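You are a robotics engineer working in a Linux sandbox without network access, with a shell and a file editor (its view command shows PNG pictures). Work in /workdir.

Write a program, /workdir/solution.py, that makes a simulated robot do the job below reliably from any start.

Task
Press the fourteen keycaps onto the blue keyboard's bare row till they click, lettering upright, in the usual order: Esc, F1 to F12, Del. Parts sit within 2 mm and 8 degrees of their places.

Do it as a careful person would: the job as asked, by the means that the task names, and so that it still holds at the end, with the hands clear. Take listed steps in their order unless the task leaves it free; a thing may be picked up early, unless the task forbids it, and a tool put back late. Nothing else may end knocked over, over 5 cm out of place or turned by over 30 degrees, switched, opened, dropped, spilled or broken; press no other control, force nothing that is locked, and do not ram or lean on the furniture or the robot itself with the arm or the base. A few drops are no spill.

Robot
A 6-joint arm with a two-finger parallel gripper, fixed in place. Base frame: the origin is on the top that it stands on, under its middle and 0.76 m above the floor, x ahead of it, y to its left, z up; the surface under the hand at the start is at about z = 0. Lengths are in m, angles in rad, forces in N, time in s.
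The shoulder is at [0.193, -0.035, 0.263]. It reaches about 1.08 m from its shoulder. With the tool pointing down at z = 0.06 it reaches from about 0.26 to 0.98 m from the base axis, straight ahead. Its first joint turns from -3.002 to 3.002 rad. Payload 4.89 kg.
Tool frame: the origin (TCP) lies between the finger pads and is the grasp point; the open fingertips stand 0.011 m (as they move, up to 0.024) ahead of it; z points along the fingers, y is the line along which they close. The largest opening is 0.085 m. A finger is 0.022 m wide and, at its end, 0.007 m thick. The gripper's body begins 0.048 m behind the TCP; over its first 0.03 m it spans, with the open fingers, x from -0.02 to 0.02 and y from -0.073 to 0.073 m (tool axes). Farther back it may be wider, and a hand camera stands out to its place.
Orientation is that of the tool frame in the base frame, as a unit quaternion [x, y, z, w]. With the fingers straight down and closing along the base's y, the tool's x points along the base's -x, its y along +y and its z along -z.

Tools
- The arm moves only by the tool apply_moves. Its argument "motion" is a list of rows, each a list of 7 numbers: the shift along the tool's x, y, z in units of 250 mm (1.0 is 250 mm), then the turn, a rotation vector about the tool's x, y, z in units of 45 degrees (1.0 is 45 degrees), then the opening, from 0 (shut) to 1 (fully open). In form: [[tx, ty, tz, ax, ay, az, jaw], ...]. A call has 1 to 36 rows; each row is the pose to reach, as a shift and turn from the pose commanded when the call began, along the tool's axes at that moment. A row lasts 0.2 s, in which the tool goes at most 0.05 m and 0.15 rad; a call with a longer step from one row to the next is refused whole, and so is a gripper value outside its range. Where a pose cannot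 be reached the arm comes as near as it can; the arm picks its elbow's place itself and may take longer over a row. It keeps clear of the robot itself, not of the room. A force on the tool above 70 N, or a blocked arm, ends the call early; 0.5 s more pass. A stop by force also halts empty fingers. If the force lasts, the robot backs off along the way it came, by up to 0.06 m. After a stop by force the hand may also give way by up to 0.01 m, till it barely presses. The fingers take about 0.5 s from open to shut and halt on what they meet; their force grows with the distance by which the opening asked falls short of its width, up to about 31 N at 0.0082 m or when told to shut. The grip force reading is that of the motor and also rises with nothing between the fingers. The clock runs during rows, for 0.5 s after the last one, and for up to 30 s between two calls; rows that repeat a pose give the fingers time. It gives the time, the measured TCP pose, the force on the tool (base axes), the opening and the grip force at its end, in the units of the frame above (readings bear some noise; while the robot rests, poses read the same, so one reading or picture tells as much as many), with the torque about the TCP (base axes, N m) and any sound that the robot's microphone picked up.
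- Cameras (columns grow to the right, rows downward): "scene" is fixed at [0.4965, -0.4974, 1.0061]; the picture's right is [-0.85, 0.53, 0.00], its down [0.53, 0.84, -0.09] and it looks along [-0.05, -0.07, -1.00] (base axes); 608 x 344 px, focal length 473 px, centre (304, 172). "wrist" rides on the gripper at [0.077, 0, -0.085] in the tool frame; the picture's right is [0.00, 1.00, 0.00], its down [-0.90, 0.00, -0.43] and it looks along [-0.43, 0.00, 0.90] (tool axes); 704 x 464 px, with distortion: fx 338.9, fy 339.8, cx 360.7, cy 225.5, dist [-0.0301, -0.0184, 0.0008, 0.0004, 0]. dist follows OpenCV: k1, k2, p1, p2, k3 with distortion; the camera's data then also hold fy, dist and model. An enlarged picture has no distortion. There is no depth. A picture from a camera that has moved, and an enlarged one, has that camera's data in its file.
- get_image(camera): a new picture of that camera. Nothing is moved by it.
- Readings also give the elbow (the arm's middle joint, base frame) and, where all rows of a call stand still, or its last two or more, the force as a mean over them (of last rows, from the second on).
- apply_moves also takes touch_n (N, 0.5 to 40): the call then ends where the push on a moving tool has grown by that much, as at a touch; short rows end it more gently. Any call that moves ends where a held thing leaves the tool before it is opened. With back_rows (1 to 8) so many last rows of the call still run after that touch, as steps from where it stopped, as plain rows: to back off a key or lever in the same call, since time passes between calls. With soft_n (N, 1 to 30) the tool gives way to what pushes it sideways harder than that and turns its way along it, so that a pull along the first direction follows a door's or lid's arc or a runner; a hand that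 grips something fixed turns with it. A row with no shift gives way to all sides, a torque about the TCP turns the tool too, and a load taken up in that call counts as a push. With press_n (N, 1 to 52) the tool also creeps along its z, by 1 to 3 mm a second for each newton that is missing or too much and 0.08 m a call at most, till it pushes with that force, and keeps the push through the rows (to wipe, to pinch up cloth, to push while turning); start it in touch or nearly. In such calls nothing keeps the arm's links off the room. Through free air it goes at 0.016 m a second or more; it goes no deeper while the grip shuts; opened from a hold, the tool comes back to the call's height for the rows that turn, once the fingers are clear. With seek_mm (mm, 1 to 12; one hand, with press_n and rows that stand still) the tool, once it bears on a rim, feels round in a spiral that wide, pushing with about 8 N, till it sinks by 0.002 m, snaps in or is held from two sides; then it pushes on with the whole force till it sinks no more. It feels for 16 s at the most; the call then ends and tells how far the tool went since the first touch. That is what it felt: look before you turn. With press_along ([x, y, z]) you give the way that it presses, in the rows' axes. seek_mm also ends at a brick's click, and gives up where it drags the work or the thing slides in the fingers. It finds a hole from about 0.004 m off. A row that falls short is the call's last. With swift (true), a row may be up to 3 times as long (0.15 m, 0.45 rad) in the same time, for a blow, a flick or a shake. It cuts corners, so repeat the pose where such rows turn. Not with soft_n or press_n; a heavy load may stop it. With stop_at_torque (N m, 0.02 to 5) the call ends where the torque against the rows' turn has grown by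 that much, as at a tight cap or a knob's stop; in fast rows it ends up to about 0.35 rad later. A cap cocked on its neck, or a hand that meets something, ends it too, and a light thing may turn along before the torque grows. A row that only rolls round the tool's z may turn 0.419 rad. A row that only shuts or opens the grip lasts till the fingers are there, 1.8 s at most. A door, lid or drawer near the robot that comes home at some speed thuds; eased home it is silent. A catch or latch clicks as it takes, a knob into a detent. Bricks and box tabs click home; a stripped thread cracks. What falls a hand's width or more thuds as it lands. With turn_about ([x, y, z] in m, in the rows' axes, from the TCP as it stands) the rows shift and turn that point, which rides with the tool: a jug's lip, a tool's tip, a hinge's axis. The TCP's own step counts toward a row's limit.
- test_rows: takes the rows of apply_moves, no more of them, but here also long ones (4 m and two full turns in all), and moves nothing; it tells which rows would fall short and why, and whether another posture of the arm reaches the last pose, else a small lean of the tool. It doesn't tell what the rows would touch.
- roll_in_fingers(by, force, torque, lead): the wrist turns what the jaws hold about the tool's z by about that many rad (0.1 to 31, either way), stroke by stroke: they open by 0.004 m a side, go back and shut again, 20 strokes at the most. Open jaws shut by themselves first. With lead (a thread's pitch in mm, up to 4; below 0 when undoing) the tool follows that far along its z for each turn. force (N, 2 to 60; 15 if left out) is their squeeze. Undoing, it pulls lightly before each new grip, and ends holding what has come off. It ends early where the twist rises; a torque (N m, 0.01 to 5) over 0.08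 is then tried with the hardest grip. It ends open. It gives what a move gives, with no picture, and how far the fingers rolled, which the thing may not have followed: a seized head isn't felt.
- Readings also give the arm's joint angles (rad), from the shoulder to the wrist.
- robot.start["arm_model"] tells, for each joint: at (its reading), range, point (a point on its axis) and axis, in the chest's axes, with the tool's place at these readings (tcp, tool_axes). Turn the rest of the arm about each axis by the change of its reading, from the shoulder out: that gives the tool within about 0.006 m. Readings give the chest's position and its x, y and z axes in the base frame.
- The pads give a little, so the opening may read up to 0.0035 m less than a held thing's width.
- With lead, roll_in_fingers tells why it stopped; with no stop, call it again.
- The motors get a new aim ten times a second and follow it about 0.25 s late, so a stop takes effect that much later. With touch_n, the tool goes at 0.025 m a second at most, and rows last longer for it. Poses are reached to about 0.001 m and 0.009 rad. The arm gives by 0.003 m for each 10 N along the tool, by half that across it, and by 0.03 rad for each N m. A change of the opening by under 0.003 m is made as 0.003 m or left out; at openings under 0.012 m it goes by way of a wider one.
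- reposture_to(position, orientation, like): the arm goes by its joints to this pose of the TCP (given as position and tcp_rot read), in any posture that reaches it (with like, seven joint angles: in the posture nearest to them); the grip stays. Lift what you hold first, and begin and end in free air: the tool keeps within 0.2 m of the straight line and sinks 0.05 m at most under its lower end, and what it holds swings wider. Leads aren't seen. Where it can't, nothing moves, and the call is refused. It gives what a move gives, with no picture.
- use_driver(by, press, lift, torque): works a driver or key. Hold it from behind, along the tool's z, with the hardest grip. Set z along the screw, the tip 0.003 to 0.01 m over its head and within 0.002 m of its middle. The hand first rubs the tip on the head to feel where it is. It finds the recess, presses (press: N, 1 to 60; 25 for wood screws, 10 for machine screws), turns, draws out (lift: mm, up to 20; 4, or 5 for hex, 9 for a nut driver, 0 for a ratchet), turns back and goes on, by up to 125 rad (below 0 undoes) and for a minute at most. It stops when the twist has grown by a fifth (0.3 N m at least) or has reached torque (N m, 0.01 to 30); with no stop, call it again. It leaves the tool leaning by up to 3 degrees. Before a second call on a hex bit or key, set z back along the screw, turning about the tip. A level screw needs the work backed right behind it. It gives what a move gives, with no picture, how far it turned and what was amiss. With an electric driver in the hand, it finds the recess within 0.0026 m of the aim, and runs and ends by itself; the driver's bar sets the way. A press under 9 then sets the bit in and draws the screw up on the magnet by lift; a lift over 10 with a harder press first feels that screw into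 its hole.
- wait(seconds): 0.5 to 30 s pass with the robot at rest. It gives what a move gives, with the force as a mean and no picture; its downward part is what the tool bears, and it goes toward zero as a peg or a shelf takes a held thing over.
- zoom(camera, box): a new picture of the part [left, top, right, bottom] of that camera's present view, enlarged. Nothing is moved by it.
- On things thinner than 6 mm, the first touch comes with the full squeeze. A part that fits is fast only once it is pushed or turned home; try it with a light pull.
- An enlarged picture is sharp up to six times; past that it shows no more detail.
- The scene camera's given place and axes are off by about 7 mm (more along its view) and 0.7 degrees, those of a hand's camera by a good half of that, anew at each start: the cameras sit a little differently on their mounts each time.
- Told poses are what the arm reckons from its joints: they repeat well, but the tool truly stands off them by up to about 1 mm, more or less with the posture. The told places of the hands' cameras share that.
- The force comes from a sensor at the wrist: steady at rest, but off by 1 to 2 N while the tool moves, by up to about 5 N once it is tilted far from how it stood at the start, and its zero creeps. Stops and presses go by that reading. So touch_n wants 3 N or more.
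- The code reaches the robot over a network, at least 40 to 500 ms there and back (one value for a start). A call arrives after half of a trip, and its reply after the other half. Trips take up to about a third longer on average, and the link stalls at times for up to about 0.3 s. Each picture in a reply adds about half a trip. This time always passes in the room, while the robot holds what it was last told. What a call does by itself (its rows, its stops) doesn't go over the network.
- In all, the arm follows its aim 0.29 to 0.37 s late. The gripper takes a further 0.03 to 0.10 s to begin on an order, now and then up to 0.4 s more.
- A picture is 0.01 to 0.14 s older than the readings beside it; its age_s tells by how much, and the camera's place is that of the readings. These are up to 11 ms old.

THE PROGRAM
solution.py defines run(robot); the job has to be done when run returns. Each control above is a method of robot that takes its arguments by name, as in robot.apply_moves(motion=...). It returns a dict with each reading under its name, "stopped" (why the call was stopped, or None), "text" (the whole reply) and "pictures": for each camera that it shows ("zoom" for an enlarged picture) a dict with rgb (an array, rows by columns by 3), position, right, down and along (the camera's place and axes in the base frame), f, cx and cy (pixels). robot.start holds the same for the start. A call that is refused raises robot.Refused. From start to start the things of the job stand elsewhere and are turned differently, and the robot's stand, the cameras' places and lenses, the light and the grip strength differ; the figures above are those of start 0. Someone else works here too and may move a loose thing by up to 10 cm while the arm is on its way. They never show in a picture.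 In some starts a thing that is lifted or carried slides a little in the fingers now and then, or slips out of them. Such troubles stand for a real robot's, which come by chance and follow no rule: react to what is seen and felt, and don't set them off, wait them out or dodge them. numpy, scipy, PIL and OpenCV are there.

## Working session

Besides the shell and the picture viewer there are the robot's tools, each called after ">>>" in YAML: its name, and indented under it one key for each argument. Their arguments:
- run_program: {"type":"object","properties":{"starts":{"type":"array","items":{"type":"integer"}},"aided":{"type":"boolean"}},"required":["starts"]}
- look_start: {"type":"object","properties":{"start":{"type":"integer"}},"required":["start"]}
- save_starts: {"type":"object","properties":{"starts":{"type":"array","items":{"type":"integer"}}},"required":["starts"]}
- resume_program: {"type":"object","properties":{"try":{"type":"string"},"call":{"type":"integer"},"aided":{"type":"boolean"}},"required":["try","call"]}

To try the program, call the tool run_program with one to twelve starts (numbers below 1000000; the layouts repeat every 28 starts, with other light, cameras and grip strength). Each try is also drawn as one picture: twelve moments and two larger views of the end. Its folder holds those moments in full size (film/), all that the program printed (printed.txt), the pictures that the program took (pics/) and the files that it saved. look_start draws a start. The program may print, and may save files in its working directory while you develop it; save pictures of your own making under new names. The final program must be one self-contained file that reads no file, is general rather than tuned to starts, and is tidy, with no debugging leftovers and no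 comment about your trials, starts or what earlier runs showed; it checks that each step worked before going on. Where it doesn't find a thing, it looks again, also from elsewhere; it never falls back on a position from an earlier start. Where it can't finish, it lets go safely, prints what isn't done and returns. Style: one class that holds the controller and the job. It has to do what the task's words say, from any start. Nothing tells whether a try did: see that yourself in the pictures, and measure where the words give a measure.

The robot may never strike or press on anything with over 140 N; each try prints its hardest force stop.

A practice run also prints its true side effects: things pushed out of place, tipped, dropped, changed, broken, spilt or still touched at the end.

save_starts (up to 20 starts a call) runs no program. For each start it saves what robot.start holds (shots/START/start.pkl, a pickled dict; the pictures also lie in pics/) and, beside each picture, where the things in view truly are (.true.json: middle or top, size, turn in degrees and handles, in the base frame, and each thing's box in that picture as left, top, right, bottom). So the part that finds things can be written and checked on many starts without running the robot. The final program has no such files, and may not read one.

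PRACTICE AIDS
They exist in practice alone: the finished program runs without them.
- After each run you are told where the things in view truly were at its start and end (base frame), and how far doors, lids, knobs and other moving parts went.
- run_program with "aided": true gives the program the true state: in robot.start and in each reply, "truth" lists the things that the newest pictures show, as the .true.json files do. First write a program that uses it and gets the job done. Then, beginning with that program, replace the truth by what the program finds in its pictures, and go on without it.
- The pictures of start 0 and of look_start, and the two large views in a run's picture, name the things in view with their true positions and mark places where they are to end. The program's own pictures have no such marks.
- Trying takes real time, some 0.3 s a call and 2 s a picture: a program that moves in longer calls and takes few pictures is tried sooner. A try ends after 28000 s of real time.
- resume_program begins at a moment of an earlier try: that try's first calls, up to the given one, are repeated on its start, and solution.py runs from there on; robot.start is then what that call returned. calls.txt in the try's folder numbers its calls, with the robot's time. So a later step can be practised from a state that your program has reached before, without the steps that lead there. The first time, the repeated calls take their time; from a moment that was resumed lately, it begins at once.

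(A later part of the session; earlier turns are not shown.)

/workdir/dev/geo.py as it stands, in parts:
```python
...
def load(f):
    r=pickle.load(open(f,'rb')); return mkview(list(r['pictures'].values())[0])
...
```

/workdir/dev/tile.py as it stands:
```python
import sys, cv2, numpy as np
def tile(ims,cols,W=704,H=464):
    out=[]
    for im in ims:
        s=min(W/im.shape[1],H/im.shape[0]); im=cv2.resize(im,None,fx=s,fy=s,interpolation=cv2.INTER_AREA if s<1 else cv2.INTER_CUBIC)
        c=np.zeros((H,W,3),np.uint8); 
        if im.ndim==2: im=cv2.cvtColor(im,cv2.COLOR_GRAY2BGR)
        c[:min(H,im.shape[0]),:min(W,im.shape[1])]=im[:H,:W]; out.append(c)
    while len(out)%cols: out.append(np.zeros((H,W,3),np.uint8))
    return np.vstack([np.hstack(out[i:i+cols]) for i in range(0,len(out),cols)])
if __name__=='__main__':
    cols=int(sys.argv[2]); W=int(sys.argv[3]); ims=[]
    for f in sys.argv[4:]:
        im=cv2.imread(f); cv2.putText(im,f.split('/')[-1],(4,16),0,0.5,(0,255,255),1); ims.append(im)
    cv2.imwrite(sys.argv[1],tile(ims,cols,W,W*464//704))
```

```bash
cd /workdir && python3 -c "
import sys; sys.path.insert(0,'dev')
from geo import *
from tile import tile
fs=['runs/006_start2/001_kb0.pkl','runs/006_start2/031_cap0.pkl','runs/007_start2/000_pre.pkl','runs/007_start2/001_held.pkl','runs/007_start2/003_over.pkl','runs/007_start2/005_down.pkl','runs/007_start2/010_after.pkl','runs/006_start2/049_fing.pkl','runs/006_start2/057_fing.pkl']
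ims=[]
for f in fs:
    v=load(f); print(f,v.C,v.f,v.c,v.img.shape); ims.append(v.img[...,::-1].astype(np.uint8))
cv2.imwrite('tmp/a.png',tile(ims,3,600,396))
"; cat runs/007_start2/solution.py | tail -45; cat runs/007_start2/printed.txt | cut -c1-220 | head -50
```

```text
runs/006_start2/001_kb0.pkl [0.5765 0.3728 0.2463] [338.9 339.8] [360.7 225.5] (464, 704, 3)
runs/006_start2/031_cap0.pkl [0.3904 0.2788 0.1485] [338.9 339.8] [360.7 225.5] (464, 704, 3)
runs/007_start2/000_pre.pkl [0.3364 0.3702 0.0959] [1295.8 1295.8] [354.6 -93.9] (461, 704, 3)
runs/007_start2/001_held.pkl [0.3369 0.3712 0.0962] [1295.8 1295.8] [354.6 -93.9] (461, 704, 3)
runs/007_start2/003_over.pkl [0.7758 0.4806 0.1172] [1295.8 1295.8] [354.6 -93.9] (461, 704, 3)
runs/007_start2/005_down.pkl [0.7758 0.4807 0.1162] [1295.8 1295.8] [354.6 -93.9] (461, 704, 3)
runs/007_start2/010_after.pkl [0.7763 0.4815 0.1306] [1301. 1301.] [354.6  97.7] (461, 704, 3)
runs/006_start2/049_fing.pkl [0.3902 0.2767 0.174 ] [338.9 339.8] [360.7 225.5] (464, 704, 3)
runs/006_start2/057_fing.pkl [0.3902 0.2767 0.1739] [338.9 339.8] [360.7 225.5] (464, 704, 3)
    def pic(s,name,cam='wrist'): return s.keep(name,s.r.get_image(camera=cam))
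    def zoom(s,name,box,cam='wrist'): return s.keep(name,s.r.zoom(camera=cam,box=[int(b) for b in box]))
    def exact(s,p,R=None,w=None,n=2):
        if R is None: R=s.R
        s.go(p,R,w=w,hold=1)
        for i in range(n):
            if np.linalg.norm(s.p-p)<0.00015: break
            s.go(p,R,hold=1)
    def rel(s,d,w=None,n=1,hold=0,**k):
        if w is not None: s.jaw=w/0.085
        d=s.R.T@np.array(d,float); rows=[[*map(float,d*(i+1)/n/0.25),0,0,0,s.jaw] for i in range(n)]
        rep=s.take(s.r.apply_moves(motion=rows+[rows[-1]]*hold,**k))
        extra={k:v for k,v in rep.items() if k not in('stopped','text','truth','pictures','time','position','tcp_rot','force','ft_torque','grip_width','grip_force','joint angles','elbow','chest position','chest axes','joints allow a turn about the tool\'s z of')}
        print('rel',np.round(s.p*1e3,1),'F',rep['force'],'w',rep['grip_width'],rep['grip_force'],rep['stopped'],extra)
        return rep

def run(robot):
    b=B(robot)
    cap=np.array([0.41015,0.35068,-0.0045]); cy=np.radians(165.05)
    a=np.radians(43.161); u=np.array([np.cos(a),np.sin(a),0]); v=np.array([-np.sin(a),np.cos(a),0])
    stem=np.array([.651294,.292171,.0043])+v*.053+u*7.5*.01905
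    R=down(cy)
    b.go([0.44,0.33,0.1],R,w=0.018)
    b.go([0.44,0.33,0.02],R)
    b.rel([0,0,-0.02],n=20,touch_n=3); b.rel([0,0,0],hold=2); b.rel([0,0,0.01])
    b.go(cap+[0,0,0.06],R,w=0.03)
    b.exact(cap+[0,0,0.024-0.0076],R)
    b.zoom('pre',[300,250,420,370])
    b.rel([0,0,0],w=0.0,hold=3)
    b.zoom('held',[300,250,420,370])
    b.rel([0,0,0.03],n=2)
    b.zoom('held2',[300,250,420,370])
    b.go(cap+[0,0,0.1],R)
    R=down(a)
    b.go(stem+[0,0,0.1],R)
    b.exact(stem+[0,0,0.024-0.004+0.008],R)
    b.zoom('over',[300,250,420,370]); b.pic('over')
    for i in range(26):
        r=b.rel([0,0,-0.0008],hold=1)
        if i%4==3: b.zoom('down',[300,250,420,370])
        if r['force'][2]>35: break
    b.rel([0,0,0],w=0.023,hold=3)
    b.zoom('rel',[300,250,420,370])
    b.rel([0,0,0.03],n=3)
    b.zoom('after',[300,200,420,320])
go [0.44 0.33 0.1 ] err mm [ 0.3 -0.6 -0.1] rad [ 0.0022  0.0017 -0.0019] F [0.0, 0.5, -0.2] w 0.0181 0.1 None [] None t 2.0
go [0.44 0.33 0.02] err mm [-0.6  0.2 -0.1] rad [-0.002   0.0003 -0.0019] F [0.6, 0.8, 0.1] w 0.0181 0.1 None [] None t 3.4
rel [439.8 330.1   8.3] F [0.7, 0.6, 0.9] w 0.0181 0.0 stopped in row 15: the force on the tool changed by as much as was asked; the commanded pose now lies on the row's line, as far along as the tool got {'stopped in ro
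rel [439.8 330.2   8.3] F [0.6, 0.5, 0.7] w 0.0181 0.1 None {'mean force': [0.75, 0.61, 0.64]}
rel [439.4 330.2  18.1] F [0.8, 0.0, 0.2] w 0.0181 0.0 None {}
go [0.4102 0.3507 0.0555] err mm [ 0.25  0.42 -0.2 ] rad [-0.0003 -0.002  -0.0019] F [0.9, 0.6, -0.1] w 0.03 0.1 None [] None t 11.0
go [0.4102 0.3507 0.0119] err mm [ 0.35 -0.38  0.1 ] rad [0.     0.     0.0082] F [1.2, 0.5, 0.8] w 0.03 0.1 None [] None t 12.3
go [0.4102 0.3507 0.0119] err mm [-0.65 -0.08 -0.2 ] rad [0.     0.     0.0001] F [0.7, 0.0, 0.2] w 0.03 0.1 None [] None t 13.7
go [0.4102 0.3507 0.0119] err mm [ 0.25 -0.38  0.1 ] rad [0.     0.     0.0001] F [0.6, 0.3, 0.4] w 0.03 0.0 None [] None t 15.0
rel [411.  351.3  12. ] F [1.0, 0.5, 0.9] w 0.0164 25.2 None {'mean force': [0.72, 0.46, 0.87]}
rel [410.6 351.1  42. ] F [0.5, 0.4, 0.0] w 0.0164 24.6 None {}
go [0.4102 0.3507 0.0955] err mm [0.15 0.02 0.  ] rad [0.     0.     0.0001] F [0.2, 0.2, -0.6] w 0.0164 25.2 None [] None t 20.7
go [0.7193 0.4286 0.1043] err mm [-0.16 -1.26  0.  ] rad [ 0.      0.     -0.0016] F [-0.2, 0.3, 0.3] w 0.0164 24.9 None [] None t 24.8
go [0.7193 0.4286 0.0323] err mm [-0.26 -0.26  1.9 ] rad [-0.0033  0.003   0.0003] F [-4.7, -4.2, 6.2] w 0.0164 25.1 None [] None t 26.3
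go [0.7193 0.4286 0.0323] err mm [-0.56 -0.66  1.  ] rad [-0.0045  0.0004  0.0003] F [-4.7, -4.7, 7.7] w 0.0164 24.8 None [] None t 27.7
go [0.7193 0.4286 0.0323] err mm [-0.36 -0.76  0.9 ] rad [-0.0022  0.0056  0.0003] F [-8.9, -7.2, 11.5] w 0.0164 25.1 None [] None t 29.0
rel [718.9 427.8  33.2] F [-8.7, -7.1, 11.5] w 0.0164 25.0 None {}
rel [718.6 427.9  32.5] F [-9.5, -7.3, 12.9] w 0.0164 24.4 None {'heard': 'snap'}
rel [718.6 427.9  32.6] F [-9.7, -7.7, 14.4] w 0.0164 24.9 None {}
rel [718.7 427.9  32.6] F [-10.4, -7.7, 16.1] w 0.0164 24.9 None {}
rel [718.7 428.   32.6] F [-10.9, -8.1, 18.3] w 0.0164 24.6 None {}
rel [718.8 428.   32.6] F [-11.7, -8.5, 20.5] w 0.0164 24.8 None {}
rel [718.9 428.1  32.6] F [-11.4, -8.3, 20.2] w 0.0164 25.1 None {}
rel [719.  428.2  32.6] F [-12.2, -8.7, 22.3] w 0.0164 25.0 None {}
rel [719.  428.2  32.6] F [-12.8, -9.1, 24.2] w 0.0164 24.5 None {}
rel [719.1 428.3  32.6] F [-13.8, -9.4, 26.3] w 0.0164 24.7 None {}
rel [719.1 428.3  32.6] F [-14.5, -10.0, 28.6] w 0.0164 24.7 None {}
rel [719.5 428.5  32.5] F [-13.7, -9.1, 27.8] w 0.0164 25.0 None {}
rel [719.6 428.6  32.5] F [-12.9, -10.9, 30.1] w 0.0164 24.3 None {}
rel [719.6 428.6  32.5] F [-12.2, -8.6, 31.1] w 0.0164 24.6 None {}
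rel [719.6 428.7  32.4] F [-13.3, -9.1, 33.4] w 0.0164 24.8 None {}
rel [719.7 428.7  32.3] F [-12.8, -9.0, 32.9] w 0.0164 24.4 None {}
rel [719.8 428.8  32.3] F [-13.4, -9.1, 35.2] w 0.0164 24.5 None {}
rel [719.8 428.8  32.4] F [0.5, 0.8, 1.1] w 0.0232 0.1 None {'mean force': [0.47, 0.59, 1.18]}
rel [720.1 429.9  45.9] F [0.8, 0.7, -0.3] w 0.0232 0.1 None {}
```

View /workdir/tmp/a.png

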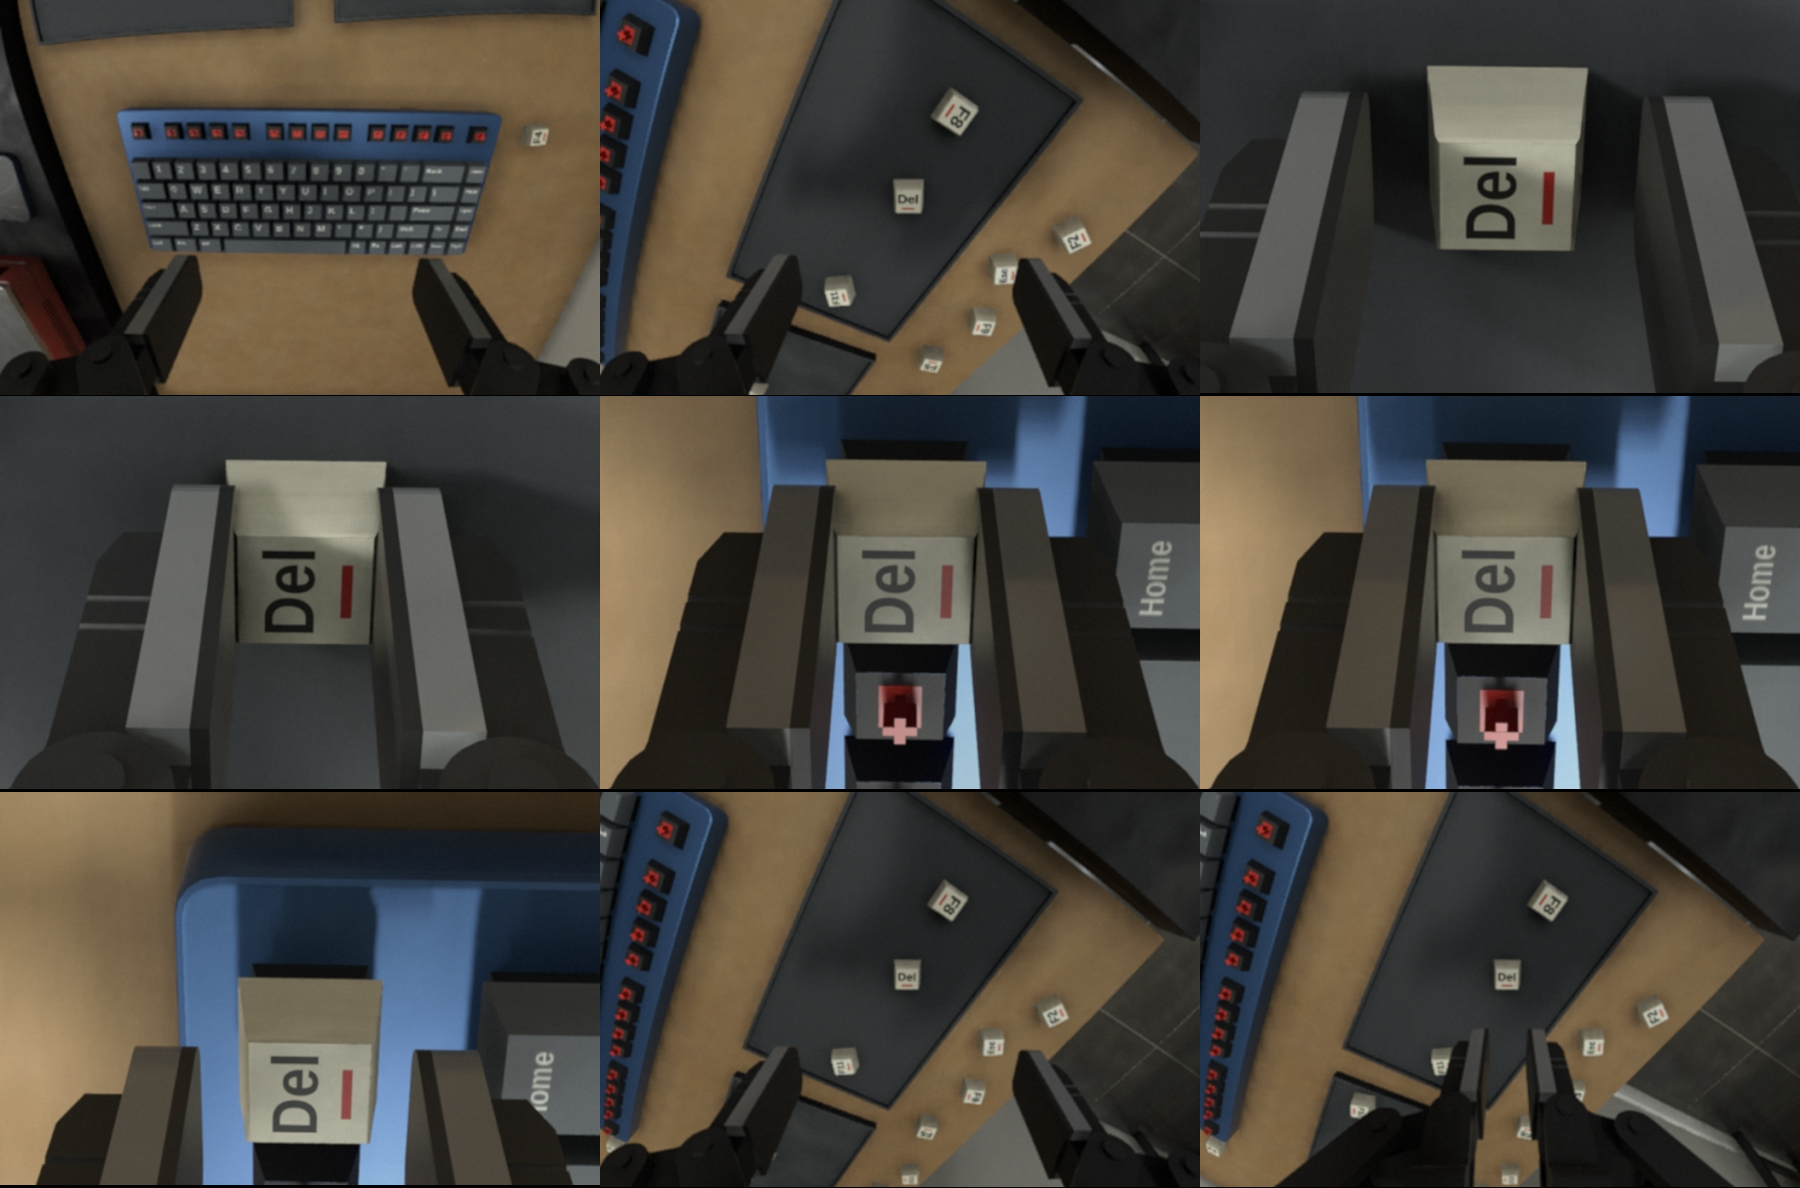

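```bash
cd /workdir && cat > dev/tmpl3.py <<'E'
import sys; sys.path.insert(0,'/workdir/dev')
import numpy as np, cv2, zlib, base64, textwrap
from tile import tile
np.set_printoptions(precision=3,suppress=True,linewidth=170)
T=np.load('tmp/tops.npy')  # 14,2,160,160,3 at 0.1 mm
K=cv2.getStructuringElement(cv2.MORPH_ELLIPSE,(25,25))
inks=np.zeros((14,2,160,160),np.float32); st=[]
for k in range(14):
    for j in range(2):
        g=T[k,j,...,1].astype(np.float32); bg=cv2.morphologyEx(cv2.GaussianBlur(g,(0,0),1.0),cv2.MORPH_CLOSE,K); ink=1-g/cv2.GaussianBlur(bg,(0,0),1)
        ink[:16]=0; ink[:,:14]=0; ink[:,146:]=0; ink[140:]=0
        a=np.percentile(ink[20:105][ink[20:105]>0.3],70); b=np.median(ink[122:128,55:105])
        ink[:110]/=a; ink[110:]/=b; ink=np.clip((ink-0.12)/0.76,0,1); inks[k,j]=ink
        u=ink.copy(); u[:110]=0; m=cv2.moments(u); t=ink.copy(); t[110:]=0; rows=t.max(1); cols=t.max(0)
        st.append([m['m10']/m['m00']-79.5,m['m01']/m['m00']-79.5,np.sqrt(12*m['mu20']/m['m00']),np.sqrt(12*m['mu02']/m['m00']),np.degrees(.5*np.arctan2(2*m['mu11'],m['mu20']-m['mu02'])),np.nonzero(rows>.5)[0][[0,-1]].mean()-79.5,np.ptp(np.nonzero(rows>.5)[0]),np.nonzero(cols>.5)[0][[0,-1]].mean()-79.5,np.ptp(np.nonzero(cols>.5)[0])])
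st=np.array(st); print(st); print(st.mean(0),st.std(0))
np.save('tmp/inks.npy',inks); np.save('tmp/inkst.npy',st)
cv2.imwrite('tmp/a.png',tile([(255*i).astype(np.uint8) for i in inks.reshape(-1,160,160)],10,160,160))
E
python3 dev/tmpl3.py; tail -22 runs/012_start2/solution.py
```

```text
[[  0.432  45.054  70.709  11.772   0.003 -17.5    46.      0.5   112.   ]
 [  0.575  44.726  70.374  11.687   0.097 -17.5    46.      0.5   112.   ]
 [  1.188  45.314  69.915  11.582  -0.026 -16.5    64.      2.    101.   ]
 [  0.64   44.991  70.179  11.707   0.025 -17.     65.      1.    101.   ]
 [  0.365  44.975  70.506  11.814  -0.002 -17.     65.      0.5    98.   ]
 [  0.566  45.121  70.352  11.715   0.075 -17.     65.      0.5    98.   ]
 [ -0.112  45.174  70.029  11.675  -0.09  -16.5    64.     -0.5    96.   ]
 [ -0.155  45.202  70.036  11.639   0.019 -16.5    64.      0.     97.   ]
 [  0.21   45.275  70.367  11.72    0.232 -17.     65.      2.    103.   ]
 [  0.093  45.246  70.12   11.708   0.088 -17.     65.      2.    103.   ]
 [  0.281  45.095  70.572  11.815   0.006 -17.5    64.      0.5   100.   ]
 [  0.967  45.258  70.131  11.649  -0.061 -17.     63.      1.5   100.   ]
 [  0.268  45.125  70.307  11.64    0.029 -17.5    64.      0.     97.   ]
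 [  0.384  45.122  70.322  11.688  -0.003 -17.5    64.      0.     97.   ]
 [  0.367  44.612  70.403  11.73    0.17  -17.5    64.      0.5   100.   ]
 [ -0.044  44.21   70.054  11.713  -0.054 -17.5    64.      0.     99.   ]
 [  0.354  44.917  70.569  11.807   0.015 -17.5    64.      0.5    98.   ]
 [ -0.519  45.306  69.991  11.605  -0.009 -17.     63.      0.     97.   ]
 [  0.28   44.905  70.57   11.78    0.006 -17.5    64.      0.     97.   ]
 [ -0.102  45.139  70.187  11.709  -0.053 -17.     63.      0.     97.   ]
 [ -0.259  44.437  70.211  11.644   0.094 -17.5    48.     -0.5   112.   ]
 [ -0.177  45.046  70.106  11.729   0.108 -16.5    48.     -0.5   112.   ]
 [  0.422  45.027  70.53   11.77    0.028 -17.     47.      0.5   114.   ]
 [  0.817  44.568  70.173  11.628   0.027 -17.     47.      1.    113.   ]
 [ -0.285  44.173  70.02   11.686   0.09  -18.     47.     -0.5   112.   ]
 [ -0.108  45.112  70.103  11.665  -0.103 -17.     47.     -0.5   112.   ]
 [  0.352  44.893  70.531  11.76   -0.006 -18.     55.     -1.    109.   ]
 [  0.007  44.179  70.043  11.724  -0.004 -18.     55.     -1.5   108.   ]]
[  0.243  44.936  70.265  11.706   0.025 -17.214  58.571   0.304 103.393] [0.389 0.337 0.216 0.061 0.073 0.432 7.702 0.849 6.422]
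        for i in range(n):
            if np.linalg.norm(s.p-p)<0.00015: break
            s.go(p,R,hold=1)
    def rel(s,d,w=None,n=1,hold=0,**k):
        if w is not None: s.jaw=w/0.085
        d=s.R.T@np.array(d,float); rows=[[*map(float,d*(i+1)/n/0.25),0,0,0,s.jaw] for i in range(n)]
        rep=s.take(s.r.apply_moves(motion=rows+[rows[-1]]*hold,**k))
        extra={k:v for k,v in rep.items() if k not in('stopped','text','truth','pictures','time','position','tcp_rot','force','ft_torque','grip_width','grip_force','joint angles','elbow','chest position','chest axes','joints allow a turn about the tool\'s z of')}
        print('rel',np.round(s.p*1e3,1),'F',rep['force'],'w',rep['grip_width'],rep['grip_force'],rep['stopped'],extra)
        return rep

def run(robot):
    b=B(robot)
    caps=[t for t in robot.start['truth'] if t['name']=='keycap']; b.keep('truth',caps)
    for k,t in enumerate(caps):
        c=np.array(t['centre'])
        for j,(yaw,tilt,dist) in enumerate([(3.9,0.44,0.2) if np.hypot(*c[:2])<0.7 else (3.9,0.0,0.2),(3.9+0.8,0.0,0.2)]):
            R=down(yaw,tilt); d=np.array([-0.43,0,0.903])
            if np.hypot(*c[:2])>0.85: d=np.array([-0.6,0,0.8]); R=down(3.9+0.2*j,-0.15)
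            p=c-R@(np.array([0.077,0,-0.085])+dist*d); b.go(p,R,hold=2)
            y=225 if d[0]>-0.5 else 294
            b.zoom(f'cap{k:02d}_{j}',[360-58,y-38,360+58,y+38])
```

View /workdir/tmp/a.png

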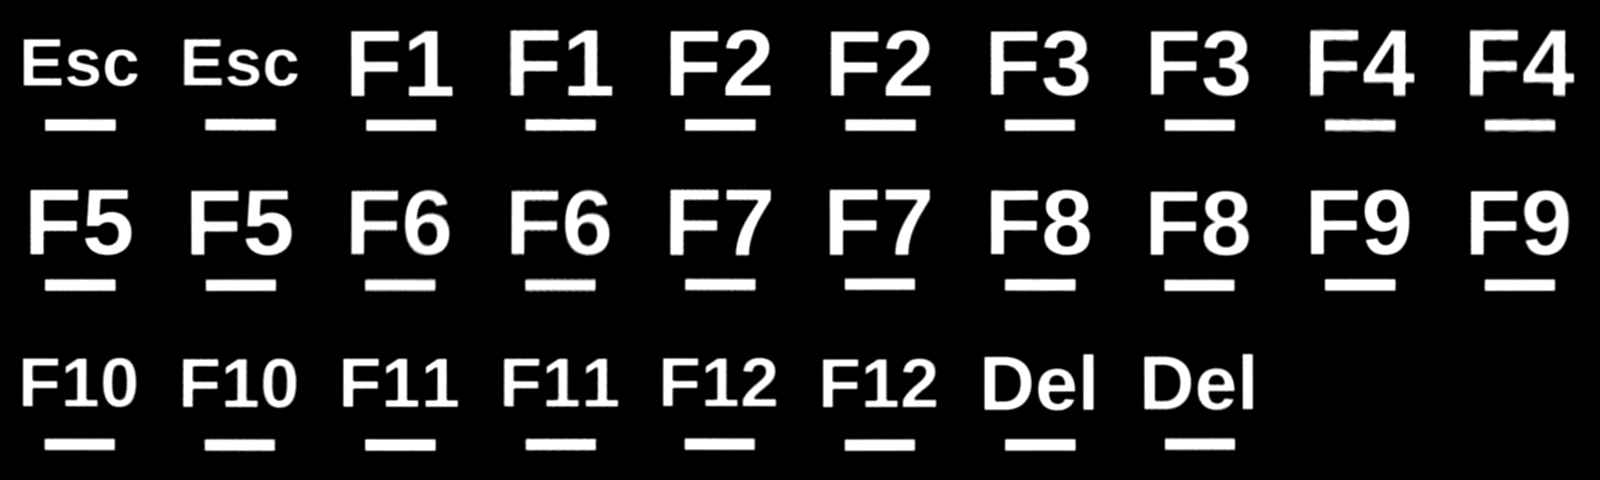

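```bash
cd /workdir && cat > dev/tmpl4.py <<'E'
import numpy as np, cv2, zlib, base64, textwrap
inks=np.load('tmp/inks.npy'); st=np.load('tmp/inkst.npy').reshape(14,2,-1)
out=[]
for k in range(14):
    acc=[]
    for j in range(2):
        ux,uy,L=st[k,j,:3]; s=L/70.27; X,Y=np.meshgrid(np.arange(132)-65.5,np.arange(132)-65.5)
        acc.append(cv2.resize(cv2.remap(inks[k,j],(79.5+ux+s*X).astype('f'),(79.5+uy+s*(Y-44.94)).astype('f'),cv2.INTER_LINEAR),(44,44),interpolation=cv2.INTER_AREA))
    out.append(np.mean(acc,0))
out=np.array(out); out[:,32:]=out[:,32:].mean(0); q=np.round(out*3).astype(np.uint8)
print(out[0,33:42,20],out[0,37,7:13], np.nonzero(q.any((0,2)))[0])
for lv in(3,4,5):
    q=np.round(out*lv).astype(np.uint8); z=zlib.compress(q.tobytes(),9); print(lv,len(z))
q=np.round(out*4).astype(np.uint8); z=base64.b64encode(zlib.compress(q.tobytes(),9)).decode()
open('tmp/letters.txt','w').write('\n'.join(textwrap.wrap(z,96))); print(len(z)//96+1,'lines')
E
python3 dev/tmpl4.py; cat runs/007_start2/calls.txt | tail -8 | cut -c1-400; python3 - <<'E'
import pickle,numpy as np
for s in range(0,40,3):
    d=pickle.load(open(f'/workdir/shots/{s}/start.pkl','rb')); w=d['pictures']['wrist']; print(s,d['chest position'],d['position'],d['joint angles'],w['f'],w['cx'],w['cy'],w['rgb'].shape,d['pictures']['scene']['f'],d['pictures']['scene']['rgb'].shape,d['pictures']['scene'].get('dist'))
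E
```

```text
[0.         0.07820399 0.84609985 1.         1.         0.82052535
 0.06232433 0.         0.        ] [0.         0.         0.01806487 0.70792633 1.         1.        ] [ 5  6  7  8  9 10 11 12 13 14 15 16 17 18 19 20 21 22 23 24 25 26 27 35
 36 37 38]
3 1446
4 1673
5 1824
24 lines
39 50.7 s apply_moves
40 52.1 s apply_moves
41 52.3 s zoom
42 53.8 s apply_moves
43 56.5 s apply_moves
44 56.8 s zoom
45 58.4 s apply_moves
46 58.6 s zoom
0 [0.0002, 0.0, 0.2631] [0.0598, -0.5242, 0.3008] [-1.829, 0.099, 0.0, 1.845, 1.944, 1.571, -1.829] 338.9 360.7 225.5 (464, 704, 3) 472.6 (344, 608, 3) None
3 [0.0, -0.0001, 0.263] [0.2543, -0.5405, 0.287] [-1.461, 0.227, 0.0, 1.731, 1.958, 1.571, -1.461] 338.9 360.7 225.5 (464, 704, 3) 451.9 (344, 608, 3) None
6 [-0.0, 0.0, 0.2629] [0.5359, 0.0091, 0.2843] [-0.265, -0.002, 0.0, 1.997, 1.995, 1.571, -0.265] 338.9 360.7 225.5 (464, 704, 3) 472.6 (344, 608, 3) None
9 [0.0001, -0.0001, 0.2629] [0.4337, -0.0095, 0.2798] [-0.393, -0.269, 0.0, 2.236, 1.967, 1.571, -0.393] 338.9 360.7 225.5 (464, 704, 3) 468.6 (344, 608, 3) None
12 [0.0, 0.0001, 0.2629] [0.4259, -0.3762, 0.2281] [-1.058, 0.183, 0.0, 1.955, 2.136, 1.571, -1.058] 338.9 360.7 225.5 (464, 704, 3) 445.2 (344, 608, 3) None
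15 [0.0, -0.0002, 0.263] [0.278, 0.4691, 0.3143] [0.873, 0.072, 0.0, 1.84, 1.911, 1.571, 0.873] 338.9 360.7 225.5 (464, 704, 3) 472.6 (344, 608, 3) None
18 [0.0001, 0.0002, 0.2629] [0.4891, -0.1368, 0.2603] [-0.613, -0.037, 0.0, 2.1, 2.063, 1.571, -0.613] 338.9 360.7 225.5 (464, 704, 3) 423.7 (344, 608, 3) None
21 [0.0001, -0.0001, 0.2628] [0.4585, 0.2105, 0.2433] [0.183, -0.012, 0.0, 2.128, 2.115, 1.571, 0.183] 338.9 360.7 225.5 (464, 704, 3) 472.6 (344, 608, 3) None
24 [0.0001, -0.0001, 0.263] [0.3437, -0.3533, 0.3321] [-1.196, -0.101, 0.0, 1.96, 1.859, 1.571, -1.194] 338.9 360.7 225.5 (464, 704, 3) 472.6 (344, 608, 3) None
27 [-0.0001, 0.0001, 0.2631] [0.4792, 0.404, 0.3149] [0.534, 0.222, 0.0, 1.662, 1.883, 1.571, 0.534] 338.9 360.7 225.5 (464, 704, 3) 472.6 (344, 608, 3) None
30 [-0.0002, -0.0, 0.2628] [0.4651, 0.1668, 0.3241] [0.08, -0.134, 0.0, 2.011, 1.876, 1.571, 0.08] 338.9 360.7 225.5 (464, 704, 3) 472.6 (344, 608, 3) None
33 [0.0, 0.0001, 0.2631] [0.1519, -0.5148, 0.2887] [-1.653, 0.106, 0.0, 1.869, 1.976, 1.571, -1.653] 338.9 360.7 225.5 (464, 704, 3) 472.6 (344, 608, 3) None
36 [0.0002, -0.0001, 0.2632] [0.0498, 0.4448, 0.244] [1.288, -0.028, 0.0, 2.14, 2.112, 1.571, 1.288] 338.9 360.7 225.5 (464, 704, 3) 472.6 (344, 608, 3) None
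39 [-0.0, 0.0001, 0.263] [0.4931, -0.0043, 0.283] [-0.325, -0.106, 0.0, 2.1, 1.993, 1.571, -0.325] 338.9 360.7 225.5 (464, 704, 3) 472.6 (344, 608, 3) None
```

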